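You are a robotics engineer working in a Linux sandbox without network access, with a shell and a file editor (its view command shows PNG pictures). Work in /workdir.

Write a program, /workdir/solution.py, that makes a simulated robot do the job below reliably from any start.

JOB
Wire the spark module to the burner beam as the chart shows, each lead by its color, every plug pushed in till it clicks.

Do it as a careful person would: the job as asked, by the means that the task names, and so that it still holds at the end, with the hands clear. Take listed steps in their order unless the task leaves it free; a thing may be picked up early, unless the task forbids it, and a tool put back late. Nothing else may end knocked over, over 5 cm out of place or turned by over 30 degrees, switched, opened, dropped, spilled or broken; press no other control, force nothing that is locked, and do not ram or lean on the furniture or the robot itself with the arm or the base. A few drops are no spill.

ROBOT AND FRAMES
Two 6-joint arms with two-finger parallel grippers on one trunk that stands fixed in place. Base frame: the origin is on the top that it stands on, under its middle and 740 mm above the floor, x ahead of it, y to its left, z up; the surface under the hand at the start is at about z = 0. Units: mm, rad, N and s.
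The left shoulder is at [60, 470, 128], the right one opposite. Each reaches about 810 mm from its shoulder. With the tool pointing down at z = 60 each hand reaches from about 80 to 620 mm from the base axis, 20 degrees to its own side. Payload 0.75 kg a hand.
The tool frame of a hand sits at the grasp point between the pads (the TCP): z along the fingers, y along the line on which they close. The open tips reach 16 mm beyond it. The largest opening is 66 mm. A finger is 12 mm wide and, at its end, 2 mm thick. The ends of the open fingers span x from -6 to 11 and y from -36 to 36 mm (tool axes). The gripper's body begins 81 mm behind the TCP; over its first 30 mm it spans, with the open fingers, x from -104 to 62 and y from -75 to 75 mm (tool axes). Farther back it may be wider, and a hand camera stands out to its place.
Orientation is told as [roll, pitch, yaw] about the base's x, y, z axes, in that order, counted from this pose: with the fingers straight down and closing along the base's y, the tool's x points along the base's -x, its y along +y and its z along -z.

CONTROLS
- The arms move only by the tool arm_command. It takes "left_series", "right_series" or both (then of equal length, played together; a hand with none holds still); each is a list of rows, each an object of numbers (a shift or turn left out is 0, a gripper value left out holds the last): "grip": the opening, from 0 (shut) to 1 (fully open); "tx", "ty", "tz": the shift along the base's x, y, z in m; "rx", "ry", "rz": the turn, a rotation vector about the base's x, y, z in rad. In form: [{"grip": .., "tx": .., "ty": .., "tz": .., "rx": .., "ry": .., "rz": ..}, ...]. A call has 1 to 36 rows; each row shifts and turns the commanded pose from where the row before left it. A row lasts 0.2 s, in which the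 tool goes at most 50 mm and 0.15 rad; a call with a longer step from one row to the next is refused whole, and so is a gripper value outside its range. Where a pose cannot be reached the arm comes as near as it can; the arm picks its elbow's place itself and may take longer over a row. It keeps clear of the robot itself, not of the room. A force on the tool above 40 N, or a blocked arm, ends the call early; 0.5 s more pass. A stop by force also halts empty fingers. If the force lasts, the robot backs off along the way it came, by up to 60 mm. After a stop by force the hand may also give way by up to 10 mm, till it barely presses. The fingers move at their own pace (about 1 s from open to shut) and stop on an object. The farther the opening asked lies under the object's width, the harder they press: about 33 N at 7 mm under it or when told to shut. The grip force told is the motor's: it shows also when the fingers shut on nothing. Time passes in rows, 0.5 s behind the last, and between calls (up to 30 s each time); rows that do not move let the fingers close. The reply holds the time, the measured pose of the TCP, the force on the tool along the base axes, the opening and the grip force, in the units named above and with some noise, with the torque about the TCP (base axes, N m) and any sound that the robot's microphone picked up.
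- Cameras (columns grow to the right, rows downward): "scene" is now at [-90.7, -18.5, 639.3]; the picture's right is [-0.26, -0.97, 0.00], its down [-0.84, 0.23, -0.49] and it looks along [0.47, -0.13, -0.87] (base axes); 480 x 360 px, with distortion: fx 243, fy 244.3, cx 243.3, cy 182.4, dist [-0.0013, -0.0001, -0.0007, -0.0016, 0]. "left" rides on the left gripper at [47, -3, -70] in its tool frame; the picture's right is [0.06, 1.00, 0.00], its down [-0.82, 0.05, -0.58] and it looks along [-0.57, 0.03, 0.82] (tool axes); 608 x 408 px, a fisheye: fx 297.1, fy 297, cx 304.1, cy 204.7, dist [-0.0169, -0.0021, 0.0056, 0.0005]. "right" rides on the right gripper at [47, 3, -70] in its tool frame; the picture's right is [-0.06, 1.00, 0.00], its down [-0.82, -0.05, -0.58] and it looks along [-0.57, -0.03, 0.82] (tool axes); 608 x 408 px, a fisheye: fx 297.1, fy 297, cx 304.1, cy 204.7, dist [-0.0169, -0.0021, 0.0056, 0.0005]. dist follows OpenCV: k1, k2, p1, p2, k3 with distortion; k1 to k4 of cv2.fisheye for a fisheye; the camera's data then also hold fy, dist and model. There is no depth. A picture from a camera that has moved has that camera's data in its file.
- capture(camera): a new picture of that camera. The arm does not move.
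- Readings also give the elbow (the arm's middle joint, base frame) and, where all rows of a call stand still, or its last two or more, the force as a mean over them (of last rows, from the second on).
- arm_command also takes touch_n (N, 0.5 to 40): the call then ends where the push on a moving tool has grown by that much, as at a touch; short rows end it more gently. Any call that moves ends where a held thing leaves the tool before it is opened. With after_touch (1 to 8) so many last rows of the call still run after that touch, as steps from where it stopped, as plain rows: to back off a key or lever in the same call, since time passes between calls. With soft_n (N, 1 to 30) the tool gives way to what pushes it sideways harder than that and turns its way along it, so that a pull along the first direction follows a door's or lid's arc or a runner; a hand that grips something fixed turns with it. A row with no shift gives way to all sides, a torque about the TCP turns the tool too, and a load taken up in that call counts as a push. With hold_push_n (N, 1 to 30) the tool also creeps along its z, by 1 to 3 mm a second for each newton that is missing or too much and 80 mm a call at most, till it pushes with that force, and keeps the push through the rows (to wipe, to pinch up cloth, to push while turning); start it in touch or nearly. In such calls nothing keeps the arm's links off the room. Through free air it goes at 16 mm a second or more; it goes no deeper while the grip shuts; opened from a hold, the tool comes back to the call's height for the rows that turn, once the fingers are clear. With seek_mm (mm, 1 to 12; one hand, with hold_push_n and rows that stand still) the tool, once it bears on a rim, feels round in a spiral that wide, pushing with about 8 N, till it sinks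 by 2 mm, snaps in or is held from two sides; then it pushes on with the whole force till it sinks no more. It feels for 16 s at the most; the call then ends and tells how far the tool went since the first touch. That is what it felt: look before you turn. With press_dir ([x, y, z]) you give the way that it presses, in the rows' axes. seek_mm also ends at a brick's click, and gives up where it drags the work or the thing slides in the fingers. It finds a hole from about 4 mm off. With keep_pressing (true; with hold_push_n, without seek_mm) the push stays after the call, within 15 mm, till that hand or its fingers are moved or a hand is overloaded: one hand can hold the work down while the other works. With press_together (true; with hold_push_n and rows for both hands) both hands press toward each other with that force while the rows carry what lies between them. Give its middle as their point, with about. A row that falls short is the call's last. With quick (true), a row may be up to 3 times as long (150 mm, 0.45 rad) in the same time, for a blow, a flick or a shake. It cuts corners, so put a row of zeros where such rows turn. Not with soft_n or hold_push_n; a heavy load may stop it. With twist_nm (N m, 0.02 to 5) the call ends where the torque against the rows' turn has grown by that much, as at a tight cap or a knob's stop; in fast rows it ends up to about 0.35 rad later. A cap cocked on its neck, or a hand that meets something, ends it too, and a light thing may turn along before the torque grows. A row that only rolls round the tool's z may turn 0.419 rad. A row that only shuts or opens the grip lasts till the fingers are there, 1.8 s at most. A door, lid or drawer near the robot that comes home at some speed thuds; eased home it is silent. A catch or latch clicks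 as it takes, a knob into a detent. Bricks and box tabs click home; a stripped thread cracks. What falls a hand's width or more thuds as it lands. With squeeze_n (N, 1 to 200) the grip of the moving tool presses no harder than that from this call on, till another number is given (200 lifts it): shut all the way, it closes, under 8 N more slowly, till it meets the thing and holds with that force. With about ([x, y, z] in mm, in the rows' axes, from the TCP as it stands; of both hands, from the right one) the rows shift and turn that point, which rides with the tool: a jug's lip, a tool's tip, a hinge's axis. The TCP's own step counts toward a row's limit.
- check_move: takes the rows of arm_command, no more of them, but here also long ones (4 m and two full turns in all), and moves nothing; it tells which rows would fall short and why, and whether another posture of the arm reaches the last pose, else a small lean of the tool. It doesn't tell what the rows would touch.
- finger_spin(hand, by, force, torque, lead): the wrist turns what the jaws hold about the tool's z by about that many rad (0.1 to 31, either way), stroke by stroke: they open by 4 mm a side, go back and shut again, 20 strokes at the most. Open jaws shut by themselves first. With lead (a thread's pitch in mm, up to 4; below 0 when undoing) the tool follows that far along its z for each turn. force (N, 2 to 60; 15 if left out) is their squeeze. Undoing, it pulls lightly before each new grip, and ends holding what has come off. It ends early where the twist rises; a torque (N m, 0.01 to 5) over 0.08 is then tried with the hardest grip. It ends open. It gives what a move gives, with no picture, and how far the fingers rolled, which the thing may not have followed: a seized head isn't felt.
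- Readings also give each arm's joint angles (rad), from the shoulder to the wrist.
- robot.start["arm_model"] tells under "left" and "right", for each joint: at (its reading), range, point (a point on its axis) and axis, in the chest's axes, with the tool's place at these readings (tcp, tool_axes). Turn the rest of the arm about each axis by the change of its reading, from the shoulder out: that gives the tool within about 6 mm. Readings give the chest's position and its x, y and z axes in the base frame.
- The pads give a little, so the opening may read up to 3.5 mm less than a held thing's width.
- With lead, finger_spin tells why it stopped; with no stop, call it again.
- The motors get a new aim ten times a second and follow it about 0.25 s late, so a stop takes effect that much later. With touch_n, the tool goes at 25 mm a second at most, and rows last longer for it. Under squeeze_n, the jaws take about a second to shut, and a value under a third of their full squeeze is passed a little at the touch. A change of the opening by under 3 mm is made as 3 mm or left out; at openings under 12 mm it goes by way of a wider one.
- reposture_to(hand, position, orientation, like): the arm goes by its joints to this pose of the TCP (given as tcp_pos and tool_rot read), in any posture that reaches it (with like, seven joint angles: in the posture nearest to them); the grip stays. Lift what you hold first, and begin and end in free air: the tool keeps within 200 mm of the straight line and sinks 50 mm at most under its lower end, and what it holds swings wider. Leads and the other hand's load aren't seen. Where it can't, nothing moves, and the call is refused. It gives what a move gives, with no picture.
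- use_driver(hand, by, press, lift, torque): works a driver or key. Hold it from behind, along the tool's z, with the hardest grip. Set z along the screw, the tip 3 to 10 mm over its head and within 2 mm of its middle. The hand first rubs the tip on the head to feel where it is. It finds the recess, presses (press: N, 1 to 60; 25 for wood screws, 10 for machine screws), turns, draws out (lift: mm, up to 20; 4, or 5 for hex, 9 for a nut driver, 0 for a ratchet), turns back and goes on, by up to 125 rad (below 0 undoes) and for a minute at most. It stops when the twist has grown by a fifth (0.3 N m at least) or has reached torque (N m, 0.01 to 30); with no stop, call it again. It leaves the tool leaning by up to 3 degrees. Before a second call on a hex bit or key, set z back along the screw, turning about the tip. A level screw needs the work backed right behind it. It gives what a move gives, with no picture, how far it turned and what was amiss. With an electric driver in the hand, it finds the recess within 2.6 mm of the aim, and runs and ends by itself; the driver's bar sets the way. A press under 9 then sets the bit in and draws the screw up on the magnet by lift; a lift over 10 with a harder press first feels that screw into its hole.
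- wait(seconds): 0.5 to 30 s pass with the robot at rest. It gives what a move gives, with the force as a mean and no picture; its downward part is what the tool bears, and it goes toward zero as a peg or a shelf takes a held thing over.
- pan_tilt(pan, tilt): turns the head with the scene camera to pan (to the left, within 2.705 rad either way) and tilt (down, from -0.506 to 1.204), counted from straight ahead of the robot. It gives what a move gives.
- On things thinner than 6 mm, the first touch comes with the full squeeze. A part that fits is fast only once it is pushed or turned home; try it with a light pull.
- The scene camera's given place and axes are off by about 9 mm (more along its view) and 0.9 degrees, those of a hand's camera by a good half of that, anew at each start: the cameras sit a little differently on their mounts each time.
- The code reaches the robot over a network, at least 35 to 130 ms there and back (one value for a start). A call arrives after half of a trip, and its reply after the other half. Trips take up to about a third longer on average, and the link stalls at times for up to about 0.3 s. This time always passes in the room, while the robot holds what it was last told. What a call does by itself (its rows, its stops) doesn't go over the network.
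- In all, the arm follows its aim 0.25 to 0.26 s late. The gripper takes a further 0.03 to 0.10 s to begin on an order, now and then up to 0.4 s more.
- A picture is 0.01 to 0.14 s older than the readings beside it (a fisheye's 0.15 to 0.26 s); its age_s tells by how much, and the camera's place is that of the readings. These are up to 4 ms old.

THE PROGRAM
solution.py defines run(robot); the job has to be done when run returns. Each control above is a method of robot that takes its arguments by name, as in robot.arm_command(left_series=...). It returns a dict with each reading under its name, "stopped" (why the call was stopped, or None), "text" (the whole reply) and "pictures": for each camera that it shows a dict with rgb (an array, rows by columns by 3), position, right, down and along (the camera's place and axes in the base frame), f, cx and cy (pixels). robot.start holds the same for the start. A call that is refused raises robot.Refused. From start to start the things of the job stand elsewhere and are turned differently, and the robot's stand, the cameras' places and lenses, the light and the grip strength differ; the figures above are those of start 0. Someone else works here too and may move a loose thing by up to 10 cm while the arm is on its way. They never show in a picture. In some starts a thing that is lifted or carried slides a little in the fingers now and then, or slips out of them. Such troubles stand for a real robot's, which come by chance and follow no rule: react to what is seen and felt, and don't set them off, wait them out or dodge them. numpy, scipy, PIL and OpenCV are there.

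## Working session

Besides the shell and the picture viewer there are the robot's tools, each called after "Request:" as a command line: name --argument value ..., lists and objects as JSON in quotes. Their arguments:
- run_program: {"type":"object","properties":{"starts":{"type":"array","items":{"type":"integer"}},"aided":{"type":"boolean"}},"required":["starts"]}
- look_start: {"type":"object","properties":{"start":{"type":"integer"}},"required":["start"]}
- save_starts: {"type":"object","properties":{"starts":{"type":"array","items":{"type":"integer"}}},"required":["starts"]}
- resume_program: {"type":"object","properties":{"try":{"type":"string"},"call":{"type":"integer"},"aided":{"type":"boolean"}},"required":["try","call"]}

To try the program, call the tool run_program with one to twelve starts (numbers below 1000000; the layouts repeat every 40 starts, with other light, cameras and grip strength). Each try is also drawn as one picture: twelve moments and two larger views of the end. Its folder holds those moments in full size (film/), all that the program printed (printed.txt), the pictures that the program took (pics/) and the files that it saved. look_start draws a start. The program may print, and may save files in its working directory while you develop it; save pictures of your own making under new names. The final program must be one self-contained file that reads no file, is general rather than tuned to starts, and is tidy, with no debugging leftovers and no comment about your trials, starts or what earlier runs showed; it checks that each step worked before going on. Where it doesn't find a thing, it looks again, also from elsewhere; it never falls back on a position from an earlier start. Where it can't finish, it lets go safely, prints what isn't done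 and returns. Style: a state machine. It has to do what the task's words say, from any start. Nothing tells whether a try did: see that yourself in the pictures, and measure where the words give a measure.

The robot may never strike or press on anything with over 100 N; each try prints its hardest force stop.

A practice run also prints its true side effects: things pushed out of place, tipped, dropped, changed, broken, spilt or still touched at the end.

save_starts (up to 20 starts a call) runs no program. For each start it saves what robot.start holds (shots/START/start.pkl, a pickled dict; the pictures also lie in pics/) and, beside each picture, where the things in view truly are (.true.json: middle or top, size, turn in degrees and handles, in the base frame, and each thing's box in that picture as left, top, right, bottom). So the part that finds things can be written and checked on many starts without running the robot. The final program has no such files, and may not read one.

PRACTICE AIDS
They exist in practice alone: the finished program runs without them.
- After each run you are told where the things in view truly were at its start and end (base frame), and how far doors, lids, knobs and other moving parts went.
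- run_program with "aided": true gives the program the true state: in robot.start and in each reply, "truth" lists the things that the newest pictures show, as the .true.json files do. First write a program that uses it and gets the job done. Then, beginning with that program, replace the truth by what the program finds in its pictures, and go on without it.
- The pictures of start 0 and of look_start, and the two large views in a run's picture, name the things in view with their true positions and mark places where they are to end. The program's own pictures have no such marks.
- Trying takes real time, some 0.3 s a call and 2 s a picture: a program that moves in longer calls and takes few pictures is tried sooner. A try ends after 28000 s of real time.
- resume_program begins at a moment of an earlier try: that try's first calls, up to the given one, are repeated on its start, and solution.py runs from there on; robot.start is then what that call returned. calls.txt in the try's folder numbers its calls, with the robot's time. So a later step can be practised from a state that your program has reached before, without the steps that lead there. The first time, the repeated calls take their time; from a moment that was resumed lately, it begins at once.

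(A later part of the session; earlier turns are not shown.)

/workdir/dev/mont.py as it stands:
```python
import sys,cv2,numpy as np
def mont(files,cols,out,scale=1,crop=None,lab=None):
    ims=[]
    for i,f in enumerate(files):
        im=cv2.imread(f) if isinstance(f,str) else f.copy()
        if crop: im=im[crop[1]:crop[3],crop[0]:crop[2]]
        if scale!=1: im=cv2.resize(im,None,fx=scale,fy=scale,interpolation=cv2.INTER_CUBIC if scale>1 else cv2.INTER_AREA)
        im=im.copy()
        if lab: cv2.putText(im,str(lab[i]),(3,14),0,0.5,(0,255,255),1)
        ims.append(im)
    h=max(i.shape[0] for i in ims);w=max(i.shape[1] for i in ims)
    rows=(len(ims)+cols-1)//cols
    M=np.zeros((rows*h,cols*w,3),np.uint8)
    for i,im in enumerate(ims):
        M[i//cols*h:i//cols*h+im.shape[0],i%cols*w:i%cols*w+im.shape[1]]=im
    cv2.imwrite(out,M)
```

```bash
cd /workdir; sed -n 1380,1930p solution.py
```

```text
            return State.CHECK
        waiting = [colour for colour in self.chart
                   if self.open_sockets(colour) and self.attempts[colour] < ERRANDS_PER_LEAD]
        if not waiting:
            return State.INSPECT
        colour = min(waiting, key=rank)
        if colour != self.colour:
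            self.colour, self.tries = colour, 0
        self.attempts[self.colour] += 1
        return State.LOCATE

    def middle(self, colour):
        return np.mean([carry(plug, -U_LENGTH * AHEAD) for plug in self.sightings[colour]], 0)

    def buried(self, colour):
        """Whether a lead has to wait for a loose one on top of it; of two interwoven leads, neither waits."""
        return any(self.open_sockets(other) and colour not in self.under.get(other, ())
                   for other in self.under.get(colour, ()))

    def locate(self):
        """Find the lead's loose plugs: first where they were last seen, then all over the table."""
        wanted = len(self.open_sockets(self.colour))
        hints = self.sightings[self.colour]
        places = [plug[:3, 3] for plug in hints]
        middle = np.mean(places or [socket.place for socket in self.chart[self.colour]], 0)
        spots = [middle] + places * (len(places) > 1)
        spots += sorted(SEARCH_SPOTS, key=lambda spot: np.linalg.norm(spot - middle))
        found = []
        for count, view in enumerate(filter(None, map(self.overlook, spots))):
            found = pooled(found, [(quality + 0.2 * any(distance(pose, hint) < 8 for hint in hints), pose)
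                                   for quality, pose in find_plugs(view, self.colour)])
            if sum(quality > 0.75 for quality, _ in found) >= (wanted if count < 4 else 1):
                break
        self.sightings[self.colour] = [pose for _, pose in found[:wanted]]
        if not found:
            self.attempts[self.colour] += 5
            self.unchecked += self.open_sockets(self.colour)
            self.seated.update(self.unchecked)
            raise Trouble(f'no loose {self.colour} plug is to be seen')
        return State.SURVEY if wanted == 2 else State.PLAN

    def survey(self):
        """See what lies across a loose lead: plugged in from under another one, it would link with that."""
        colour, sightings = self.colour, self.sightings[self.colour]
        view = self.overlook(np.mean([carry(plug, -90 * AHEAD) for plug in sightings], 0), 220.0)
        if view is None:
            return State.PLAN
        plugs = [self.spot_plug(view, plug, otherwise=plug) for plug in sightings]
        courses = [trace_cable(view, colour, plug) for plug in plugs]
        over = {other for plug, course in zip(plugs, courses) for other in lying_across(view, colour, plug, course)}
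        self.under[colour] = () if colour in self.under else over
        if self.buried(colour):
            return State.CHOOSE
        shifts_allowed = 5 if over else self.tries // 8 + (not all(map(self.direct, self.ends())))
        if self.attempts[colour, State.SHIFT] >= shifts_allowed:
            return State.PLAN
        self.attempts[colour, State.SHIFT] += 1
        pinches = [pinch for course in courses for pinch in self.pinches(view, course, MIDDLE_STEP, 20, HANGING_HEIGHT)]
        self.haul = cheapest(self.hauls(pinches, plugs), f'way to shift the {colour} lead')
        return State.SHIFT

    def ends(self):
        """The lead's loose ends with their sockets, so paired and ordered that its cable does not cross itself."""
        plugs = [levelled(plug) for plug in self.sightings[self.colour]]
        sockets = self.sockets_from_left()
        if len(plugs) == 1:
            socket = min(self.open_sockets(self.colour), key=lambda socket: distance(plugs[0], home(socket)))
            other = sockets[socket == sockets[0]]
            return [End(plugs[0], socket, home(other), np.sign(socket.place[1] - other.place[1]))]
        forward = plugs[0][:3, 0] + plugs[1][:3, 0] + 0.5 * AHEAD
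        left, right = sorted(plugs, key=lambda plug: -np.cross(forward, plug[:3, 3])[2])
        ends = [End(left, sockets[0], right, 1), End(right, sockets[1], left, -1)]
        return sorted(ends, key=lambda end: end.side * (end.other[1, 3] - end.socket.place[1]))

    def plan(self):
        """Plug the next end in if one arm can take it there; otherwise lay it where the other arm can."""
        ends = self.ends()
        end = ends[self.tries // 4 % len(ends)]
        self.tries += 1
        taking = self.efforts(end.plug, self.grips)
        self.plug = end.plug
        if not taking or self.tries % 7 == 0:
            return State.UNCOVER
        self.errand = cheapest(self.direct(end) or self.relays(end, taking), 'spot to hand the plug over')
        return State.REACH

    def direct(self, end):
        """Errands that take a plug straight to its socket."""
        putting = self.ways_in(end.socket)
        return [(cost + putting[grip][0], Errand(grip, end.plug, putting[grip][1], end.socket))
                for grip, cost in self.efforts(end.plug, putting).items()]

    def ways_in(self, socket):
        """For each grip that can push a plug into the socket, the effort and the plug's pose, rolled to suit."""
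        ways, grips = {}, [grip for grip in self.grips if grip.pitch and not grip.flipped]
        for roll in (0, 0.25, -0.25):
            target = home(socket) @ frame(axes=turn(AHEAD * roll))
            for grip, cost in self.efforts(target, grips, FULL_STRETCH).items():
                if cost + abs(roll) < ways.get(grip, (np.inf,))[0]:
                    ways[grip] = (cost + abs(roll), target)
        return ways

    def putters(self, socket):
        ways = self.ways_in(socket)
        return sorted(ways, key=lambda grip: ways[grip][0])[:3]

    def onward(self, spot, putters):
        """How awkward it will be to take a plug up from the spot, however its cable turns it."""
        return max(min(self.efforts(spot @ frame(axes=turn(UP * swing)), putters).values(), default=np.inf)
                   for swing in (-0.45, 0.45))

    def spots(self, start, yaws, sides):
        """Spots in the middle of the table for plugs that lie so far to the sides, each with its cost."""
        middle = self.arm.station(0, 0, 0)[1, 3]
        view = self.overlook(np.array([-190, middle + np.clip(start[1, 3] - middle, -40, 40), 0]), 200.0)
        if view is None:
            return []
        taken = view.colours.foreign(self.colour) | ~view.colours.table | (view.open == 0)

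        def crowding(plug):
            return (8 * share_of(view, taken, plug, (-30, 25), (-20, 20), [2])
                    + 4 * share_of(view, taken, plug, (-60, 45), (-45, 45), [2]))

        spots = [lying((x, middle + y), yaw)
                 for x in range(-290, -60, 20) for y in range(-200, 201, 20) for yaw in yaws]
        return [(sum(crowding(spot @ frame(side * LEFT)) for side in sides)
                 + distance(spot, start) / 300 + 0.3 * abs(yaw_of(spot)), spot) for spot in spots]

    def relays(self, end, taking):
        """Errands that lay a plug on a free spot from where it can be plugged in."""
        def bending(spot):
            away = spot[:3, 3] - carry(end.other, -150 * AHEAD)
            return (0.4 * abs(wrap(yaw_of(spot) - np.arctan2(away[1], away[0])))
                    + max(70 - end.side * (spot[1, 3] - end.other[1, 3]), 0) / 70)

        spots = [(cost + bending(spot), spot) for cost, spot in self.spots(end.plug, (0, 0.6, -0.6, 1.3, -1.3), [0])
                 if distance(spot, end.plug) > 40 and distance(spot, end.other) < LEAD_REACH]
        putters, takers = self.putters(end.socket), sorted(taking, key=taking.get)[:3]
        options = []
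        for cost, spot in sorted(spots, key=lambda option: option[0]):
            cost += self.onward(spot, putters) if len(options) < 60 else np.inf
            if cost < np.inf:
                options += [(cost + taking[grip] + effort, Errand(grip, end.plug, spot, None))
                            for grip, effort in self.efforts(spot, takers).items()]
        return options

    def pinches(self, view, course, liked, leeway, lift):
        """Ways to take a cable near the liked step of its course, clear of other leads, and lift it."""
        grips = [Grip(arm, pitch, flipped) for arm in self.arms for pitch in (0.2, 0.55) for flipped in (False, True)]
        options = []
        for step, spot in enumerate(course):
            if step and step - liked in range(-leeway, leeway + 1, 2):
                crowding = cables_beside(view, self.colour, spot, (10, 17, 25))
                misses = sum(distance(spot, other) < 20 for other in self.missed)
                cost = abs(step - liked) / 10 + 3 * misses + 10 * crowding
                for grip in grips:
                    pose = spot @ pinch_pose(grip)
                    effort = grip.arm.effort([pose, raised(pose, lift)], self.seated) ** 2
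                    options.append((cost + effort + grip.pitch / 2, Pinch(grip, spot, step)))
        return [option for option in options if option[0] < np.inf]

    def hauls(self, pinches, plugs):
        """Ways to carry a lead, hanging from its middle, to a free spot and lay it out there."""
        best = cheapest(pinches, f'hold on the {self.colour} cable')
        front = np.mean([plug[:3, 3] for plug in plugs], 0)
        lead = lying(front, np.arctan2(*(front - best.spot[:3, 3])[1::-1]))
        height = HANGING_HEIGHT + 5 * abs(best.step - MIDDLE_STEP)
        sides = U_WIDTH / 2, -U_WIDTH / 2
        putters = [self.putters(socket) for socket in self.sockets_from_left()]
        options = []
        for cost, spot in sorted(self.spots(lead, (0, 0.4, -0.4), sides), key=lambda option: option[0]):
            hauls = []
            for pinching, pinch in pinches if spot[0, 3] < -100 and len(options) < 80 else ():
                if pinch.spot is best.spot:
                    pose = pinch.spot @ pinch_pose(pinch.grip)
                    axes = (spot @ inv(lead) @ pose)[:3, :3]
                    path = [raised(pose, height)] + [frame(carry(spot, [x, 0, z]), axes) for x, z in
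                                                     ((25, height + 7), (25, U_LENGTH + 30), (-U_LENGTH, 20))]
                    hauls.append((pinching + pinch.grip.arm.effort(path, self.seated) ** 2, Haul(pinch, path, spot)))
            hauls = [haul for haul in hauls if haul[0] < np.inf]
            if hauls:
                cost += sum(min(self.onward(spot @ frame(side * LEFT), grips), 3)
                            for side, grips in zip(sides, putters))
                options += [(cost + effort, haul) for effort, haul in hauls]
        return options

    # ------------------------------------------------------------ picking up and laying down

    def take_cable(self, pinch):
        """Close the fingers on the cable, and make sure that they hold it and no other."""
        arm = pinch.grip.arm
        self.use(arm)
        arm.fly(raised(pinch.spot @ pinch_pose(pinch.grip), 45), opening=26.0)
        view = arm.look(self.seated)
        spot = refit_cable(view, self.colour, pinch.spot)
        if spot is None:
            raise Trouble(f'the {self.colour} cable is no longer where it was')
        aside = min((0, 3.5, -3.5), key=lambda aside: cables_beside(view, self.colour, spot, (11, 16), aside))
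        for height in (4, 2, 0.5, -1):
            arm.move(spot @ frame([0, aside, height]) @ pinch_pose(pinch.grip), pace=12, opening=18.0)
            if height < 4 and arm.bears_down():
                break
        arm.shut()
        if not self.pinching() or not pinched_alone(arm.look(self.seated), self.colour):
            self.missed.append(pinch.spot)
            raise Trouble(f'the fingers have not closed on the {self.colour} cable alone')
        return arm.pose

    def shift(self):
        """Lift a whole lead out from under the others and lay it where both its plugs are easy to take."""
        self.take_cable(self.haul.pinch)
        self.arm.move(self.haul.path[0], pace=12)
        if not self.pinching():
            raise Trouble(f'the {self.colour} lead has slipped out of the fingers')
        self.sightings[self.colour] = [self.haul.target @ frame(side * U_WIDTH / 2 * LEFT) for side in (1, -1)]
        self.arm.move(*self.haul.path[1:], pace=15)
        self.let_go()
        return State.CHOOSE

    def uncover(self):
        """Draw a plug out by its own cable from under or beside whatever keeps the fingers off it."""
        self.let_go()
        view = self.overlook(carry(self.plug, -40 * AHEAD), 130.0)
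        plug = view and self.spot_plug(view, self.plug)
        if plug is None:
            raise Trouble(f'the {self.colour} plug is not to be made out')
        taken = view.colours.foreign(self.colour) | ~view.colours.table | (view.open == 0)
        pinches = self.pinches(view, trace_cable(view, self.colour, plug), (2, 2, 8, 14)[self.tries % 4], 12, 45)
        pinch = cheapest(pinches, f'hold on the {self.colour} cable')
        pose = pinch.spot @ pinch_pose(pinch.grip)
        shifts = [-length * heading(yaw_of(plug) + aside)
                  for length in (50, 75, 100) for aside in np.linspace(-1.2, 1.2, 7)]
        shift = cheapest([(pinch.grip.arm.effort([shifted(pose, shift)], self.seated) + np.linalg.norm(shift) / 300
                           + 10 * share_of(view, taken, shifted(plug, shift), (-25, 25), (-22, 22), [-4])
                           + self.hindrance(plug, shift), shift)
                          for shift in shifts], f'room for the {self.colour} plug')
        pose = self.take_cable(pinch)
        self.sightings[self.colour] = self.sightings_besides(plug) + [shifted(plug, shift)]
        drawn = shifted(pose, 6 * UP - 35 * plug[:3, 0])
        self.arm.move(drawn, raised(shifted(pose, 0.8 * shift), 25), raised(shifted(pose, shift), 4), pace=12)
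        self.let_go()
        return State.CHOOSE

    def hindrance(self, plug, shift):
        """A cost for shifting a plug toward its lead's other end if that is loose, or far from it if it is seated."""
        aways = [other[:3, 3] - plug[:3, 3] for other in self.sightings_besides(plug)]
        return (sum(shift @ away / (2 * away @ away + 1) for away in aways)
                + sum(max(distance(shifted(plug, shift), home(socket)) - LEAD_REACH, 0) / 10
                      for socket in self.chart[self.colour] if socket in self.seated))

    def spot_plug(self, view, expected, otherwise=None):
        """The plug that this view shows at or near the expected pose."""
        near = [(distance(pose, expected) - 15 * quality, pose) for quality, pose in find_plugs(view, self.colour)
                if distance(pose, expected) < 25 and abs(wrap(yaw_of(pose) - yaw_of(expected))) < 0.5]
        plug = cheapest(near, 'plug') if near else refit_plug(view, self.colour, expected, LYING_DOUBT, (9, 9))
        return otherwise if plug is None else plug

    def sightings_besides(self, plug):
        return sorted(self.sightings[self.colour], key=lambda other: distance(other, plug))[1:]

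    def reach(self):
        """Look at the plug from close above and bring the open fingers down round it."""
        grip = self.errand.grip
        self.use(grip.arm)
        self.arm.fly(raised(self.errand.plug @ grip_pose(grip), 55), opening=44.0)
        view = self.arm.look(self.seated)
        self.plug = self.spot_plug(view, self.errand.plug)
        if self.plug is None:
            raise Trouble(f'the {self.colour} plug is no longer where it was')
        places, self.fouled = self.finger_places(view), pin_fouled(view, self.colour, self.plug)
        if places and self.descend(*places[(self.tries - 1) // 2 % len(places)], LYING_DOUBT):
            return State.GRASP
        return State.UNCOVER

    def finger_places(self, view):
        """Where along the barrel nothing lies over or beside it, the freest first, each with an opening."""
        plug = levelled(self.plug, 0.25)
        clutter = view.colours.any & ~plug_patch(view, self.plug, 1.5)
        places = []
        for along in (GRIP_ALONG, -1.5, -5.5):
            pads = along - 6, along + 8
            over = share_of(view, view.colours.foreign(self.colour), plug, pads, (-4, 4), [5])
            for opening in (27.0, 21.0):
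                beside = max(share_of(view, clutter, plug, pads, (7 * side, (opening / 2 + 4) * side), [-4, 2])
                             for side in (1, -1))
                if over < 0.15 and beside < 0.04 + 0.06 * self.tries:
                    places.append((2 * beside + (27 - opening) / 150 + (GRIP_ALONG - along) / 80, along, opening))
        return [place[1:] for place in sorted(places)]

    def descend(self, along, opening, doubt):
        """Lower the fingers round the plug, looking again at each step; tells whether they have got there."""
        arm, grasp = self.arm, grip_pose(self.errand.grip, along)
        if arm.collides(levelled(self.plug, 0.25) @ grasp, self.seated - {self.errand.socket}):
            return False
        for height, blocked in ((17, 9), (0, 8), (6, 8), (0, 4.5), (6, 8), (0, 0)):
            arm.move(raised(levelled(self.plug, 0.25) @ grasp, height), pace=12, opening=opening)
            plug = refit_plug(arm.look(self.seated), self.colour, self.plug, doubt, (6, 6))
            if plug is None and height == 6:
                raise Trouble(f'the fingers have pushed the {self.colour} plug aside')
            self.plug = self.plug if plug is None else plug
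            miss = difference(grasp, inv(levelled(self.plug, 0.25)) @ arm.pose)[0]
            if not height and -4 < miss[0] < 2 and abs(miss[1]) < opening / 2 - 7.5 and miss[2] < 2.5:
                return True
            if miss[2] - height > blocked:
                break
        return False

    def grasp(self):
        """Shut the fingers; their opening tells whether they hold the plug's barrel and nothing else."""
        arm, reseating = self.arm, self.errand.socket in self.seated
        between = inv(arm.pose) @ self.plug
        forward = unit(between[:3, 0] * [1, 0, 1])
        across = LEFT * np.sign(between[1, 1])
        self.held = frame(between[:3, 3] * [1, 0, 1], np.c_[forward, across, np.cross(forward, across)])
        self.first_hold = self.reference = self.held
        self.probe, self.inspected = 0, False
        arm.shut()
        if not self.holding():
            self.held = None
            if reseating or self.tries % 2:
                raise Trouble(f'the fingers have not closed on the {self.colour} plug alone')
            return State.UNCOVER
        self.tries = 0
        if reseating:
            self.seated.remove(self.errand.socket)
            return State.PUSH
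        self.sightings[self.colour] = self.sightings_besides(self.plug)
        return State.DRAW_OUT

    def draw_out(self):
        """Draw the plug back from under a cable that its pin would otherwise take along."""
        back = shifted(self.arm.pose, 4 * UP - 35 * heading(yaw_of(self.plug)))
        if self.fouled and self.arm.effort([back], self.seated) < np.inf:
            self.arm.move(back, pace=8)
        if not self.holding():
            raise Trouble(f'the {self.colour} plug has slipped out of the fingers')
        return State.ALIGN if self.errand.socket else State.LAY_DOWN

    def check_hold(self):
        """Look where the plug sits in the fingers by now."""
        arm = self.arm
        if not self.holding():
            raise Trouble(f'the {self.colour} plug has slipped out of the fingers')
        view = arm.look(self.seated, self.held)
        plug = refit_held(view, self.colour, arm.pose @ self.reference)
        if plug is not None:
            self.held = inv(arm.pose) @ plug
        elif self.probe > 2:
            raise Trouble(f'the {self.colour} plug is not to be made out in the fingers')
        shift, rotation = difference(self.reference, self.held)
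        if np.linalg.norm(shift) > 1.5 or np.linalg.norm(rotation) > 0.08:
            self.reference = self.held
        return view

    def set_down(self, spot):
        arm = self.arm
        pose = spot @ inv(self.held)
        self.sightings[self.colour].append(spot)
        arm.fly(raised(pose, 45))
        arm.move(raised(pose, 1.5), pace=12)
        arm.grip(24.0)
        self.held = None
        arm.move(raised(pose, 50), pace=15)

    def lay_down(self):
        self.set_down(self.errand.target)
        return State.CHOOSE

    # ------------------------------------------------------------ plugging in

    def pin_offset(self):
        """Where the pin's tip is, counted from the mouth of its socket."""
        return carry(self.arm.pose @ self.held, PIN_TIP) - self.errand.socket.place

    def pin_at(self, depth):
        """The hand's pose that puts the pin's tip so deep into the socket, or before it if negative."""
        return shifted(self.errand.target, (depth - PIN_LENGTH) * AHEAD + PROBES[self.probe]) @ inv(self.held)

    def align(self):
        """Bring the pin up to its hole; the last stretch always runs forward, so that friction acts alike."""
        arm = self.arm
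        if not self.probe:
            arm.fly(raised(self.pin_at(-40), 6))
            self.check_hold()
        guided = self.probe
        for depth in ((-14, -4) * 4)[bool(self.probe):]:
            shift, rotation = difference(self.first_hold, self.held)
            if np.linalg.norm(shift) > 7 or np.linalg.norm(rotation) > 0.25:
                raise Trouble(f'the {self.colour} plug has shifted too far in the fingers')
            run_up = [self.pin_at(depth - 7)] * int(self.pin_offset()[0] > depth - 4)
            arm.move(*run_up, self.pin_at(depth), pace=8)
            guided = self.check_hold().marks or guided
            if guided and depth > -5 and np.linalg.norm((self.pin_offset() - PROBES[self.probe])[1:]) < 1.6:
                return State.PUSH
        raise Trouble(f'the {self.colour} plug does not line up with its socket')

    def push(self):
        """Push in short steps till the plug clicks and goes no deeper; push hard only with the pin in its hole."""
        arm, socket = self.arm, self.errand.socket
        forces, relief = list(PUSH_FORCES), np.zeros(3)
        depth, eye = max(self.pin_offset()[0], -1), (arm.pose @ arm.locator.mount)[:3, 3]
        for step in range(20):
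            try:
                arm.move(shifted(self.pin_at(depth + 2), relief) if forces[0] else arm.pose, pace=3, push=forces[0])
            except Trouble:
                if socket in self.clicked or (self.pin_offset()[0] > ENTRY_DEPTH and not arm.clicked):
                    return State.RELEASE
                if not arm.clicked:
                    raise
            before, depth = depth, self.pin_offset()[0]
            if arm.clicked:
                self.clicked.add(socket)
                forces = [HOMING_FORCE]
            elif socket in self.clicked and depth < before + 1:
                break
            elif step and socket not in self.clicked and depth < before + (0.7 if depth < CATCH_DEPTH else 1.5):
                if depth < CATCH_DEPTH or len(forces) < len(PUSH_FORCES):
                    self.check_hold()
                    depth = self.pin_offset()[0]
                askew = (self.pin_offset() - PROBES[self.probe]) * [0, 1, 1]
                relief = np.clip(relief - askew * (np.abs(askew) > 1.1), -2.5, 2.5)
                forces.pop(0)
                if depth < ENTRY_DEPTH or not forces:
                    break
        if socket in self.clicked:
            return State.RELEASE
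        if depth > CATCH_DEPTH + 0.5:
            raise Trouble(f'the {self.colour} plug does not click')
        return self.draw_back(depth, eye)

    def draw_back(self, depth, eye):
        """Back off for the next attempt; a pin that has met the rim tells how far it is from the camera."""
        arm = self.arm
        if depth < ENTRY_DEPTH:
            sight = unit(carry(arm.pose @ self.held, PIN_TIP) - eye)
            shift = -0.6 * np.clip(depth - 0.5, -3, 3) * sight / sight[0]
            self.held = self.reference = shifted(self.held, arm.pose[:3, :3].T @ shift)
        arm.move(shifted(arm.pose, -(max(depth, 0) + 9) * AHEAD), pace=6)
        self.probe += 1
        if self.probe == len(PROBES):
            raise Trouble(f'the {self.colour} plug does not go in')
        self.check_hold()
        return State.ALIGN

    def release(self):
        arm, socket = self.arm, self.errand.socket
        arm.move(arm.pose)
        arm.grip(23.0)
        self.held = None
        self.seated.add(socket)
        self.unchecked.append(socket)
        arm.move(shifted(arm.pose, [-4, 0, 22]), shifted(arm.pose, [-15, 0, 45]), pace=12)
        return State.CHECK

    def check(self):
        """Look whether a plug is home; one that stands out of its socket is to be pushed again."""
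        socket = self.unchecked.pop()
        colour = next(colour for colour, sockets in self.chart.items() if socket in sockets)
        gap = self.protrusion(socket, colour)
        if gap < (CAUGHT_GAP if socket in self.clicked and self.attempts[socket] > 1 else HOME_GAP):
            return State.CHOOSE
        if gap > CAUGHT_GAP:
            self.clicked.discard(socket)
        self.colour = colour
        self.attempts[socket] += 1
        if gap == np.inf or self.attempts[socket] > 6:
            self.seated.remove(socket)
            self.attempts[colour] += ERRANDS_PER_LEAD * (gap < np.inf)
            raise Trouble(f'the {colour} plug is not home in {socket.part} socket {socket.label}')
        self.errand = cheapest([(cost, Errand(grip, shifted(target, -gap * AHEAD), target, socket))
                                for grip, (cost, target) in self.ways_in(socket).items()], 'way to the socket')
        return State.RESEAT

    def protrusion(self, socket, colour):
        """How far a socket's plug stands out from home; infinite if the hole is empty."""
        for height, pitches in ((50, (0.4, 0.6)), (80, (0.25, 0.5))):
            view = self.look_from([raised(home(socket) @ grasp_pose(pitch, -20, GRIP_DEPTH), height)
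                                   for pitch in pitches])
            plug = view and refit_plug(view, colour, home(socket), SEATED_DOUBT, (12, 1.5))
            if view and match(view, HOLES[socket], 2.5)[0] > 0.8:
                return np.inf
            if plug is not None:
                return home(socket)[0, 3] - plug[0, 3]
        return 0.0 if socket in self.clicked else CATCH_GAP

    def reseat(self):
        """Take hold of a plug again that stands out of its socket."""
        self.use(self.errand.grip.arm)
        self.plug, self.inspected = self.errand.plug, False
        self.arm.fly(raised(self.plug @ grip_pose(self.errand.grip), 45), opening=23.0)
        if not self.descend(GRIP_ALONG, 23.0, SEATED_DOUBT):
            raise Trouble(f'the fingers do not get down round the {self.colour} plug')
        return State.GRASP

    # ------------------------------------------------------------ ending and setbacks

    def inspect(self):
        """Look once more at every plug, since later work may have pulled on it."""
        if self.inspected:
            return State.FINISH
        self.inspected = True
        self.unchecked = sorted(self.seated, key=lambda socket: self.arm.sign * socket.place[1])
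        return State.CHOOSE

    def recover(self):
        """Lay down what the hand holds, open it and rise; then take the job up again."""
        if self.attempts[State.RECOVER] > (MOST_SETBACKS if self.chart else 3):
            return State.FINISH
        self.setbacks += 1
        if self.setbacks > 3:
            self.held = None
        self.let_go()
        return State.CHOOSE if self.chart else State.FIND_BEAM

    def let_go(self):
        """Put a held plug or cable down on the table, open the fingers and rise."""
        arm = self.arm
        if arm is None:
            return
        if self.held is not None:
            plug = arm.pose @ self.held
            spot = lying((min(plug[0, 3], -130 if self.setbacks < 2 else -50), plug[1, 3]), yaw_of(plug))
            if self.holding():
                arm.move(shifted(arm.pose, -max(plug[0, 3] + 50, 0) * AHEAD), pace=8)
                self.set_down(spot)
                return
            self.sightings[self.colour].append(spot)
            self.held = None
        if self.pinching() and arm.pose[2, 3] > 45 and self.setbacks < 3:
            arm.move(frame([min(arm.pose[0, 3], -150), arm.pose[1, 3], 30], arm.pose[:3, :3]), pace=12)
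        arm.grip(max(arm.opening, 24.0))
        arm.move(raised(arm.pose, max(80 - arm.pose[2, 3], 0)), pace=15)

    def finish(self):
        """Take the hands clear and tell what is done and what is not."""
        if self.attempts[State.FINISH] < 4:
            self.let_go()
            for arm in self.arms:
                self.park(arm)
        undone = [f'{colour} to {socket.part} socket {socket.label}'
                  for colour in self.chart for socket in self.open_sockets(colour)]
        if not self.chart:
            print('Not done: no lead is wired, as the chart has not been read.')
        elif undone:
            print('Not done: ' + ', '.join(undone) + '.')
        else:
            print('All leads are plugged in as the chart shows.')


def run(robot):
    Job(robot).run()
```

Request:
run_program --starts '[24320,650573,611286,780030,769604,589931,586515,786185,302823,439361,167916,185047]' --aided false

```text
start 24320: the program ran to its end; ended at 902 s after 469 calls; force stops 0; side effects: none; picture: runs/029_start24320/film.png
truly, at the start (base frame, mm): red lead middle [256.0, -71.0, 3.0]; red plug middle [377.0, -47.0, 7.0], turned -97.0 degrees; red plug middle [367.0, -126.0, 7.0], turned -97.0 degrees; yellow lead middle [127.0, -283.0, 3.0]; yellow plug middle [239.0, -232.0, 7.0], turned -84.0 degrees; yellow plug middle [248.0, -311.0, 7.0], turned -84.0 degrees; blue lead middle [269.0, 55.0, 3.0]; blue plug middle [384.0, 100.0, 7.0], turned -88.0 degrees; blue plug middle [387.0, 19.0, 7.0], turned -88.0 degrees; white lead middle [295.0, -246.0, 3.0]; white plug middle [425.0, -228.0, 6.0], turned -114.0 degrees; white plug middle [393.0, -300.0, 7.0], turned -114.0 degrees; green lead middle [199.0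, 203.0, 3.0]; green plug middle [322.0, 213.0, 7.0], turned -104.0 degrees; green plug middle [303.0, 136.0, 7.0], turned -104.0 degrees
truly, at the end (base frame, mm): red lead middle [337.0, 39.0, 16.0]; red plug middle [458.0, 145.0, 32.0], turned -90.0 degrees; red plug middle [427.0, -66.0, 32.0], turned -90.0 degrees; yellow lead middle [329.0, 30.0, 17.0]; yellow plug middle [459.0, 65.0, 32.0], turned -90.0 degrees; yellow plug middle [427.0, -32.0, 32.0], turned -90.0 degrees; blue lead middle [331.0, -217.0, 16.0]; blue plug middle [427.0, -134.0, 32.0], turned -90.0 degrees; blue plug middle [459.0, -285.0, 32.0], turned -90.0 degrees; white lead middle [348.0, -241.0, 16.0]; white plug middle [427.0, -100.0, 32.0], turned -90.0 degrees; white plug middle [459.0, -355.0, 32.0], turned -90.0 degrees; green lead middle [330.0, -214.0, 17.0]; green plug middle [427.0, -168.0, 32.0], turned -90.0 degrees; green plug middle [459.0, -220.0, 32.0], turned -90.0 degrees
All leads are plugged in as the chart shows.

start 650573: the program ran to its end; ended at 1098 s after 616 calls; force stops 3, the hardest at 40 N; side effects: none; picture: runs/029_start650573/film.png
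truly, at the start (base frame, mm): red lead middle [311.0, 64.0, 3.0]; red plug middle [439.0, 90.0, 7.0], turned -112.0 degrees; red plug middle [408.0, 16.0, 7.0], turned -112.0 degrees; yellow lead middle [185.0, -192.0, 3.0]; yellow plug middle [304.0, -161.0, 7.0], turned -94.0 degrees; yellow plug middle [298.0, -241.0, 7.0], turned -95.0 degrees; blue lead middle [212.0, 141.0, 4.0]; blue plug middle [318.0, 204.0, 7.0], turned -79.0 degrees; blue plug middle [335.0, 124.0, 7.0], turned -79.0 degrees; white lead middle [315.0, -131.0, 3.0]; white plug middle [432.0, -91.0, 7.0], turned -90.0 degrees; white plug middle [432.0, -171.0, 7.0], turned -90.0 degrees; green lead middle [295.0, 161.0, 3.0]; green plug middle [365.0, 262.0, 7.0], turned -52.0 degrees; green plug middle [413.0, 198.0, 7.0], turned -52.0 degrees
truly, at the end (base frame, mm): red lead middle [389.0, 186.0, 16.0]; red plug middle [509.0, 295.0, 32.0], turned -90.0 degrees; red plug middle [477.0, 84.0, 32.0], turned -90.0 degrees; yellow lead middle [379.0, 176.0, 18.0]; yellow plug middle [508.0, 215.0, 32.0], turned -90.0 degrees; yellow plug middle [477.0, 118.0, 32.0], turned -90.0 degrees; blue lead middle [382.0, -69.0, 14.0]; blue plug middle [477.0, 16.0, 32.0], turned -90.0 degrees; blue plug middle [509.0, -135.0, 32.0], turned -90.0 degrees; white lead middle [422.0, -80.0, 25.0]; white plug middle [477.0, 50.0, 32.0], turned 90.0 degrees; white plug middle [509.0, -205.0, 32.0], turned 90.0 degrees; green lead middle [384.0, -17.0, 16.0]; green plug middle [477.0, -18.0, 32.0], turned -90.0 degrees; green plug middle [509.0, -70.0, 32.0], turned -90.0 degrees
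ALIGN: the left arm was stopped: stopped in row 4 (left hand): the force on the tool passed its limit at 40 N (the readings are from after the stop); the commanded pose is now the measured one
All leads are plugged in as the chart shows.

start 611286: the program ran to its end; ended at 806 s after 426 calls; force stops 0; side effects: none; picture: runs/029_start611286/film.png
truly, at the start (base frame, mm): red lead middle [261.0, -32.0, 3.0]; red plug middle [385.0, -3.0, 7.0], turned -89.0 degrees; red plug middle [370.0, -80.0, 7.0], turned -99.0 degrees; yellow lead middle [345.0, -383.0, 3.0]; yellow plug middle [411.0, -279.0, 7.0], turned -51.0 degrees; yellow plug middle [461.0, -341.0, 7.0], turned -51.0 degrees; blue lead middle [257.0, 92.0, 3.0]; blue plug middle [363.0, 153.0, 7.0], turned -77.0 degrees; blue plug middle [380.0, 75.0, 7.0], turned -81.0 degrees; white lead middle [242.0, -123.0, 3.0]; white plug middle [365.0, -133.0, 7.0], turned -113.0 degrees; white plug middle [333.0, -206.0, 7.0], turned -113.0 degrees; green lead middle [334.0, 245.0, 3.0]; green plug middle [453.0, 278.0, 7.0], turned -93.0 degrees; green plug middle [448.0, 198.0, 7.0], turned -93.0 degrees
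truly, at the end (base frame, mm): red lead middle [388.0, 96.0, 15.0]; red plug middle [509.0, 195.0, 32.0], turned -90.0 degrees; red plug middle [477.0, -16.0, 32.0], turned -90.0 degrees; yellow lead middle [380.0, 81.0, 17.0]; yellow plug middle [509.0, 115.0, 32.0], turned -90.0 degrees; yellow plug middle [477.0, 18.0, 32.0], turned -90.0 degrees; blue lead middle [382.0, -168.0, 15.0]; blue plug middle [477.0, -84.0, 32.0], turned -90.0 degrees; blue plug middle [509.0, -235.0, 32.0], turned -90.0 degrees; white lead middle [396.0, -183.0, 15.0]; white plug middle [477.0, -50.0, 32.0], turned -90.0 degrees; white plug middle [509.0, -305.0, 32.0], turned -90.0 degrees; green lead middle [380.0, -162.0, 17.0]; green plug middle [477.0, -118.0, 32.0], turned -90.0 degrees; green plug middle [509.0, -170.0, 32.0], turned -90.0 degrees
All leads are plugged in as the chart shows.

start 780030: the program ran to its end; ended at 744 s after 415 calls; force stops 0; side effects: none; picture: runs/029_start780030/film.png
truly, at the start (base frame, mm): red lead middle [306.0, 3.0, 3.0]; red plug middle [433.0, -10.0, 7.0], turned -121.0 degrees; red plug middle [391.0, -78.0, 7.0], turned -121.0 degrees; yellow lead middle [169.0, -226.0, 4.0]; yellow plug middle [287.0, -189.0, 7.0], turned -91.0 degrees; yellow plug middle [285.0, -269.0, 7.0], turned -92.0 degrees; blue lead middle [254.0, 97.0, 4.0]; blue plug middle [374.0, 126.0, 7.0], turned -92.0 degrees; blue plug middle [366.0, 46.0, 7.0], turned -97.0 degrees; white lead middle [282.0, -180.0, 3.0]; white plug middle [392.0, -123.0, 7.0], turned -82.0 degrees; white plug middle [404.0, -202.0, 7.0], turned -82.0 degrees; green lead middle [256.0, 151.0, 4.0]; green plug middle [316.0, 252.0, 6.0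], turned -48.0 degrees; green plug middle [377.0, 198.0, 6.0], turned -59.0 degrees
truly, at the end (base frame, mm): red lead middle [388.0, 90.0, 16.0]; red plug middle [509.0, 195.0, 32.0], turned -90.0 degrees; red plug middle [477.0, -16.0, 32.0], turned -90.0 degrees; yellow lead middle [379.0, 79.0, 17.0]; yellow plug middle [509.0, 115.0, 32.0], turned -90.0 degrees; yellow plug middle [477.0, 18.0, 32.0], turned -90.0 degrees; blue lead middle [381.0, -170.0, 18.0]; blue plug middle [477.0, -84.0, 32.0], turned -90.0 degrees; blue plug middle [509.0, -235.0, 32.0], turned -90.0 degrees; white lead middle [396.0, -183.0, 15.0]; white plug middle [477.0, -50.0, 32.0], turned -90.0 degrees; white plug middle [509.0, -305.0, 32.0], turned -90.0 degrees; green lead middle [380.0, -161.0, 15.0]; green plug middle [477.0, -118.0, 32.0], turned -90.0 degrees; green plug middle [509.0, -170.0, 32.0], turned -90.0 degrees
All leads are plugged in as the chart shows.

start 769604: the program ran to its end; ended at 826 s after 428 calls; force stops 0; side effects: none; picture: runs/029_start769604/film.png
truly, at the start (base frame, mm): red lead middle [286.0, -51.0, 3.0]; red plug middle [396.0, 8.0, 7.0], turned -81.0 degrees; red plug middle [407.0, -71.0, 7.0], turned -82.0 degrees; yellow lead middle [235.0, -261.0, 4.0]; yellow plug middle [358.0, -273.0, 7.0], turned -115.0 degrees; yellow plug middle [325.0, -347.0, 6.0], turned -115.0 degrees; blue lead middle [201.0, 0.0, 4.0]; blue plug middle [328.0, 32.0, 7.0], turned -94.0 degrees; blue plug middle [305.0, -58.0, 7.0], turned -94.0 degrees; white lead middle [251.0, -241.0, 4.0]; white plug middle [326.0, -142.0, 7.0], turned -55.0 degrees; white plug middle [368.0, -208.0, 6.0], turned -55.0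 degrees; green lead middle [253.0, 160.0, 3.0]; green plug middle [325.0, 261.0, 7.0], turned -54.0 degrees; green plug middle [372.0, 195.0, 7.0], turned -54.0 degrees
truly, at the end (base frame, mm): red lead middle [388.0, 96.0, 15.0]; red plug middle [509.0, 195.0, 32.0], turned -90.0 degrees; red plug middle [477.0, -16.0, 32.0], turned -90.0 degrees; yellow lead middle [379.0, 80.0, 16.0]; yellow plug middle [509.0, 115.0, 32.0], turned -90.0 degrees; yellow plug middle [477.0, 18.0, 32.0], turned -90.0 degrees; blue lead middle [383.0, -173.0, 13.0]; blue plug middle [477.0, -84.0, 32.0], turned -90.0 degrees; blue plug middle [509.0, -235.0, 32.0], turned -90.0 degrees; white lead middle [396.0, -182.0, 18.0]; white plug middle [477.0, -50.0, 32.0], turned -90.0 degrees; white plug middle [509.0, -305.0, 32.0], turned -90.0 degrees; green lead middle [380.0, -162.0, 17.0]; green plug middle [477.0, -118.0, 32.0], turned -90.0 degrees; green plug middle [509.0, -170.0, 32.0], turned -90.0 degrees
All leads are plugged in as the chart shows.

start 589931: the program ran to its end; ended at 784 s after 430 calls; force stops 0; side effects: none; picture: runs/029_start589931/film.png
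truly, at the start (base frame, mm): red lead middle [259.0, -21.0, 4.0]; red plug middle [378.0, 9.0, 6.0], turned -93.0 degrees; red plug middle [372.0, -70.0, 6.0], turned -95.0 degrees; yellow lead middle [348.0, -403.0, 3.0]; yellow plug middle [426.0, -307.0, 7.0], turned -58.0 degrees; yellow plug middle [468.0, -375.0, 7.0], turned -58.0 degrees; blue lead middle [291.0, 70.0, 4.0]; blue plug middle [391.0, 147.0, 7.0], turned -73.0 degrees; blue plug middle [411.0, 69.0, 6.0], turned -71.0 degrees; white lead middle [222.0, -138.0, 3.0]; white plug middle [343.0, -115.0, 7.0], turned -98.0 degrees; white plug middle [332.0, -194.0, 7.0], turned -98.0 degrees; green lead middle [278.0, 242.0, 3.0]; green plug middle [399.0, 265.0, 7.0], turned -98.0 degrees; green plug middle [388.0, 186.0, 7.0], turned -98.0 degrees
truly, at the end (base frame, mm): red lead middle [388.0, 97.0, 16.0]; red plug middle [509.0, 195.0, 32.0], turned -90.0 degrees; red plug middle [477.0, -16.0, 32.0], turned -90.0 degrees; yellow lead middle [380.0, 81.0, 17.0]; yellow plug middle [509.0, 115.0, 32.0], turned -90.0 degrees; yellow plug middle [477.0, 18.0, 32.0], turned -90.0 degrees; blue lead middle [382.0, -170.0, 15.0]; white lead middle [396.0, -183.0, 16.0]; white plug middle [477.0, -50.0, 32.0], turned -90.0 degrees; white plug middle [509.0, -305.0, 32.0], turned -90.0 degrees; green lead middle [380.0, -163.0, 18.0]
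SHIFT: the fingers have not closed on the blue cable alone
All leads are plugged in as the chart shows.

start 586515: the program ran to its end; ended at 778 s after 426 calls; force stops 0; side effects: none; picture: runs/029_start586515/film.png
truly, at the start (base frame, mm): red lead middle [234.0, -114.0, 3.0]; red plug middle [341.0, -53.0, 7.0], turned -79.0 degrees; red plug middle [356.0, -131.0, 7.0], turned -79.0 degrees; yellow lead middle [264.0, -391.0, 3.0]; yellow plug middle [387.0, -377.0, 7.0], turned -102.0 degrees; yellow plug middle [370.0, -455.0, 7.0], turned -102.0 degrees; blue lead middle [300.0, 69.0, 3.0]; blue plug middle [419.0, 101.0, 7.0], turned -94.0 degrees; blue plug middle [413.0, 21.0, 7.0], turned -94.0 degrees; white lead middle [133.0, -145.0, 4.0]; white plug middle [247.0, -100.0, 7.0], turned -87.0 degrees; white plug middle [252.0, -180.0, 7.0], turned -88.0 degrees; green lead middle [199.0, 133.0, 4.0]; green plug middle [326.0, 130.0, 7.0], turned -109.0 degrees; green plug middle [292.0, 54.0, 7.0], turned -109.0 degrees
truly, at the end (base frame, mm): red lead middle [338.0, 47.0, 15.0]; red plug middle [459.0, 145.0, 32.0], turned -90.0 degrees; red plug middle [427.0, -66.0, 32.0], turned -90.0 degrees; yellow lead middle [329.0, 27.0, 16.0]; yellow plug middle [459.0, 65.0, 32.0], turned -90.0 degrees; yellow plug middle [427.0, -32.0, 32.0], turned -90.0 degrees; blue lead middle [331.0, -217.0, 15.0]; blue plug middle [427.0, -134.0, 32.0], turned -90.0 degrees; blue plug middle [459.0, -285.0, 32.0], turned -90.0 degrees; white lead middle [346.0, -233.0, 15.0]; white plug middle [427.0, -100.0, 32.0], turned -90.0 degrees; white plug middle [459.0, -355.0, 32.0], turned -91.0 degrees; green lead middle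 [329.0, -208.0, 17.0]; green plug middle [427.0, -168.0, 32.0], turned -90.0 degrees; green plug middle [459.0, -220.0, 32.0], turned -90.0 degrees
All leads are plugged in as the chart shows.

start 786185: the program ran to its end; ended at 827 s after 478 calls; force stops 0; side effects: none; picture: runs/029_start786185/film.png
truly, at the start (base frame, mm): red lead middle [283.0, -29.0, 3.0]; red plug middle [406.0, -21.0, 7.0], turned -100.0 degrees; red plug middle [385.0, -97.0, 7.0], turned -107.0 degrees; yellow lead middle [352.0, -380.0, 3.0]; yellow plug middle [472.0, -349.0, 7.0], turned -94.0 degrees; yellow plug middle [466.0, -429.0, 7.0], turned -94.0 degrees; blue lead middle [270.0, 71.0, 3.0]; blue plug middle [396.0, 121.0, 7.0], turned -82.0 degrees; blue plug middle [377.0, 42.0, 7.0], turned -83.0 degrees; white lead middle [266.0, -207.0, 3.0]; white plug middle [375.0, -148.0, 7.0], turned -81.0 degrees; white plug middle [388.0, -227.0, 7.0], turned -81.0 degrees; green lead middle [199.0, 176.0, 3.0]; green plug middle [322.0, 171.0, 7.0], turned -111.0 degrees; green plug middle [292.0, 91.0, 7.0], turned -114.0 degrees
truly, at the end (base frame, mm): red lead middle [388.0, 99.0, 16.0]; red plug middle [509.0, 195.0, 32.0], turned -90.0 degrees; red plug middle [477.0, -16.0, 32.0], turned -90.0 degrees; yellow lead middle [379.0, 80.0, 16.0]; yellow plug middle [509.0, 115.0, 32.0], turned -90.0 degrees; yellow plug middle [477.0, 18.0, 32.0], turned -90.0 degrees; blue lead middle [381.0, -170.0, 18.0]; blue plug middle [477.0, -84.0, 32.0], turned -91.0 degrees; blue plug middle [509.0, -235.0, 32.0], turned -90.0 degrees; white lead middle [396.0, -183.0, 16.0]; white plug middle [477.0, -50.0, 32.0], turned -90.0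 degrees; white plug middle [509.0, -305.0, 32.0], turned -90.0 degrees; green lead middle [380.0, -160.0, 16.0]; green plug middle [477.0, -118.0, 32.0], turned -90.0 degrees; green plug middle [509.0, -170.0, 32.0], turned -90.0 degrees
ALIGN: the red plug does not line up with its socket
ALIGN: the blue plug does not line up with its socket
All leads are plugged in as the chart shows.

start 302823: the program ran to its end; ended at 832 s after 461 calls; force stops 0; side effects: none; picture: runs/029_start302823/film.png
truly, at the start (base frame, mm): red lead middle [317.0, -33.0, 3.0]; red plug middle [435.0, 2.0, 7.0], turned -92.0 degrees; red plug middle [432.0, -78.0, 7.0], turned -92.0 degrees; yellow lead middle [325.0, -235.0, 3.0]; yellow plug middle [441.0, -192.0, 7.0], turned -89.0 degrees; yellow plug middle [442.0, -272.0, 7.0], turned -89.0 degrees; blue lead middle [313.0, 89.0, 4.0]; blue plug middle [431.0, 126.0, 7.0], turned -90.0 degrees; blue plug middle [429.0, 46.0, 6.0], turned -92.0 degrees; white lead middle [261.0, -183.0, 4.0]; white plug middle [382.0, -158.0, 7.0], turned -98.0 degrees; white plug middle [373.0, -238.0, 6.0], turned -97.0 degrees; green lead middle [316.0, 177.0, 4.0]; green plug middle [410.0, 261.0, 7.0], turned -63.0 degrees; green plug middle [437.0, 185.0, 6.0], turned -68.0 degrees
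truly, at the end (base frame, mm): red lead middle [388.0, 94.0, 15.0]; red plug middle [509.0, 195.0, 32.0], turned -90.0 degrees; red plug middle [477.0, -16.0, 32.0], turned -90.0 degrees; yellow lead middle [379.0, 77.0, 16.0]; yellow plug middle [509.0, 115.0, 32.0], turned -90.0 degrees; yellow plug middle [477.0, 18.0, 32.0], turned -90.0 degrees; blue lead middle [381.0, -170.0, 18.0]; blue plug middle [509.0, -235.0, 32.0], turned -90.0 degrees; white lead middle [396.0, -183.0, 15.0]; white plug middle [477.0, -50.0, 32.0], turned -90.0 degrees; white plug middle [509.0, -305.0, 32.0], turned -90.0 degrees; green lead middle [380.0, -161.0, 15.0]
All leads are plugged in as the chart shows.

start 439361: the program ran to its end; ended at 839 s after 442 calls; force stops 0; side effects: none; picture: runs/029_start439361/film.png
truly, at the start (base frame, mm): red lead middle [211.0, -62.0, 3.0]; red plug middle [333.0, -47.0, 7.0], turned -102.0 degrees; red plug middle [317.0, -125.0, 7.0], turned -102.0 degrees; yellow lead middle [261.0, -300.0, 4.0]; yellow plug middle [373.0, -247.0, 6.0], turned -84.0 degrees; yellow plug middle [382.0, -327.0, 6.0], turned -84.0 degrees; blue lead middle [227.0, 54.0, 4.0]; blue plug middle [343.0, 73.0, 6.0], turned -98.0 degrees; blue plug middle [343.0, 26.0, 7.0], turned -87.0 degrees; white lead middle [247.0, -253.0, 3.0]; white plug middle [359.0, -201.0, 7.0], turned -84.0 degrees; white plug middle [368.0, -281.0, 7.0], turned -84.0 degrees; green lead middle [297.0, 70.0, 3.0]; green plug middle [405.0, 127.0, 7.0], turned -84.0 degrees; green plug middle [421.0, 48.0, 7.0], turned -81.0 degrees
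truly, at the end (base frame, mm): red lead middle [338.0, 47.0, 15.0]; red plug middle [459.0, 145.0, 32.0], turned -90.0 degrees; red plug middle [427.0, -66.0, 32.0], turned -90.0 degrees; yellow lead middle [342.0, 22.0, 19.0]; yellow plug middle [427.0, -32.0, 32.0], turned -90.0 degrees; yellow plug middle [459.0, 65.0, 32.0], turned -90.0 degrees; blue lead middle [332.0, -218.0, 15.0]; blue plug middle [427.0, -134.0, 32.0], turned -90.0 degrees; blue plug middle [459.0, -285.0, 32.0], turned -90.0 degrees; white lead middle [345.0, -233.0, 21.0]; white plug middle [427.0, -100.0, 32.0], turned -90.0 degrees; white plug middle [459.0, -355.0, 32.0], turned -90.0 degrees; green lead middle [329.0, -208.0, 16.0]; green plug middle [427.0, -168.0, 32.0], turned -90.0 degrees; green plug middle [459.0, -220.0, 32.0], turned -90.0 degrees
All leads are plugged in as the chart shows.

start 167916: the program ran to its end; ended at 866 s after 447 calls; force stops 0; side effects: none; picture: runs/029_start167916/film.png
truly, at the start (base frame, mm): red lead middle [284.0, -104.0, 3.0]; red plug middle [367.0, -13.0, 7.0], turned -61.0 degrees; red plug middle [406.0, -83.0, 7.0], turned -61.0 degrees; yellow lead middle [319.0, -245.0, 4.0]; yellow plug middle [433.0, -195.0, 7.0], turned -86.0 degrees; yellow plug middle [438.0, -275.0, 6.0], turned -86.0 degrees; blue lead middle [312.0, 137.0, 3.0]; blue plug middle [434.0, 122.0, 7.0], turned -116.0 degrees; blue plug middle [400.0, 50.0, 7.0], turned -116.0 degrees; white lead middle [311.0, -205.0, 3.0]; white plug middle [426.0, -160.0, 7.0], turned -87.0 degrees; white plug middle [430.0, -239.0, 7.0], turned -87.0 degrees; green lead middle [279.0, 293.0, 3.0]; green plug middle [402.0, 302.0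, 7.0], turned -105.0 degrees; green plug middle [382.0, 225.0, 7.0], turned -105.0 degrees
truly, at the end (base frame, mm): red lead middle [388.0, 96.0, 15.0]; red plug middle [509.0, 195.0, 32.0], turned -90.0 degrees; red plug middle [477.0, -16.0, 32.0], turned -90.0 degrees; yellow lead middle [380.0, 80.0, 16.0]; yellow plug middle [509.0, 115.0, 32.0], turned -90.0 degrees; yellow plug middle [477.0, 18.0, 32.0], turned -90.0 degrees; blue lead middle [383.0, -172.0, 14.0]; blue plug middle [477.0, -84.0, 32.0], turned -90.0 degrees; blue plug middle [509.0, -235.0, 32.0], turned -90.0 degrees; white lead middle [396.0, -182.0, 18.0]; white plug middle [477.0, -50.0, 32.0], turned -90.0 degrees; white plug middle [509.0, -305.0, 32.0], turned -90.0 degrees; green lead middle [380.0, -164.0, 17.0]; green plug middle [477.0, -118.0, 32.0], turned -90.0 degrees; green plug middle [509.0, -170.0, 32.0], turned -90.0 degrees
All leads are plugged in as the chart shows.

start 185047: the program ran to its end; ended at 845 s after 461 calls; force stops 0; side effects: none; picture: runs/029_start185047/film.png
truly, at the start (base frame, mm): red lead middle [274.0, -87.0, 3.0]; red plug middle [385.0, -33.0, 7.0], turned -83.0 degrees; red plug middle [395.0, -113.0, 7.0], turned -83.0 degrees; yellow lead middle [272.0, -361.0, 3.0]; yellow plug middle [388.0, -320.0, 7.0], turned -89.0 degrees; yellow plug middle [389.0, -400.0, 7.0], turned -89.0 degrees; blue lead middle [174.0, -39.0, 4.0]; blue plug middle [260.0, 48.0, 7.0], turned -62.0 degrees; blue plug middle [297.0, -21.0, 7.0], turned -66.0 degrees; white lead middle [184.0, -103.0, 6.0]; white plug middle [309.0, -111.0, 7.0], turned -110.0 degrees; white plug middle [275.0, -186.0, 6.0], turned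 -116.0 degrees; green lead middle [206.0, 119.0, 3.0]; green plug middle [297.0, 203.0, 7.0], turned -66.0 degrees; green plug middle [329.0, 129.0, 7.0], turned -66.0 degrees
truly, at the end (base frame, mm): red lead middle [338.0, 46.0, 15.0]; red plug middle [459.0, 145.0, 32.0], turned -90.0 degrees; red plug middle [427.0, -66.0, 32.0], turned -90.0 degrees; yellow lead middle [349.0, 50.0, 21.0]; yellow plug middle [459.0, 65.0, 32.0], turned 90.0 degrees; yellow plug middle [427.0, -32.0, 32.0], turned 90.0 degrees; blue lead middle [332.0, -219.0, 16.0]; blue plug middle [427.0, -134.0, 32.0], turned -90.0 degrees; blue plug middle [459.0, -285.0, 32.0], turned -90.0 degrees; white lead middle [346.0, -235.0, 16.0]; white plug middle [427.0, -100.0, 32.0], turned -90.0 degrees; white plug middle [459.0, -355.0, 32.0], turned -90.0 degrees; green lead middle [329.0, -206.0, 17.0]; green plug middle [427.0, -168.0, 32.0], turned -90.0 degrees; green plug middle [459.0, -220.0, 32.0], turned -90.0 degrees
All leads are plugged in as the chart shows.
```

```bash
cd /workdir/dev; cat last.py; for s in 589931 302823 650573 185047; do ls ../runs/029_start$s/pics/*.png | wc -l; ls ../runs/029_start$s/pics/*.png | tail -12 | xargs -n1 basename | tr '\n' ' '; echo; done; python last.py 3 0.9 29_589931:-10,-8,-6,-4,-2,-1 29_302823:-10,-8,-6,-4,-2,-1
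```

```text
import sys,glob,cv2
from mont import mont
ims=[];lab=[]
for a in sys.argv[3:]:
    r,ks=a.split(':');b=r.split('_');fs=sorted(glob.glob(f'/workdir/runs/{int(b[0]):03d}_start{b[1]}/pics/*.png'),key=lambda f:int(f.split('/')[-1].split('_')[0]))
    for k in ks.split(','):
        f=fs[int(k)];ims.append(cv2.resize(cv2.imread(f),None,fx=float(sys.argv[2]),fy=float(sys.argv[2]),interpolation=cv2.INTER_AREA));lab.append(f'{r} {k} '+f.split('/')[-1][:-4])
mont(ims,int(sys.argv[1]),'/workdir/v/a.png',lab=lab)
143
441_right.png 452_right.png 455_right.png 457_right.png 459_right.png 461_right.png 463_right.png 465_right.png 467_right.png 470_left.png 472_left.png 474_left.png 
153
473_right.png 485_right.png 487_right.png 489_right.png 492_right.png 494_right.png 496_right.png 498_right.png 500_right.png 503_left.png 505_left.png 507_left.png 
196
631_right.png 643_left.png 646_left.png 648_left.png 650_left.png 652_left.png 654_left.png 656_left.png 659_right.png 661_right.png 663_right.png 665_right.png 
157
474_right.png 485_right.png 487_right.png 489_right.png 491_right.png 494_right.png 496_right.png 498_right.png 500_right.png 502_right.png 505_left.png 507_left.png 
```

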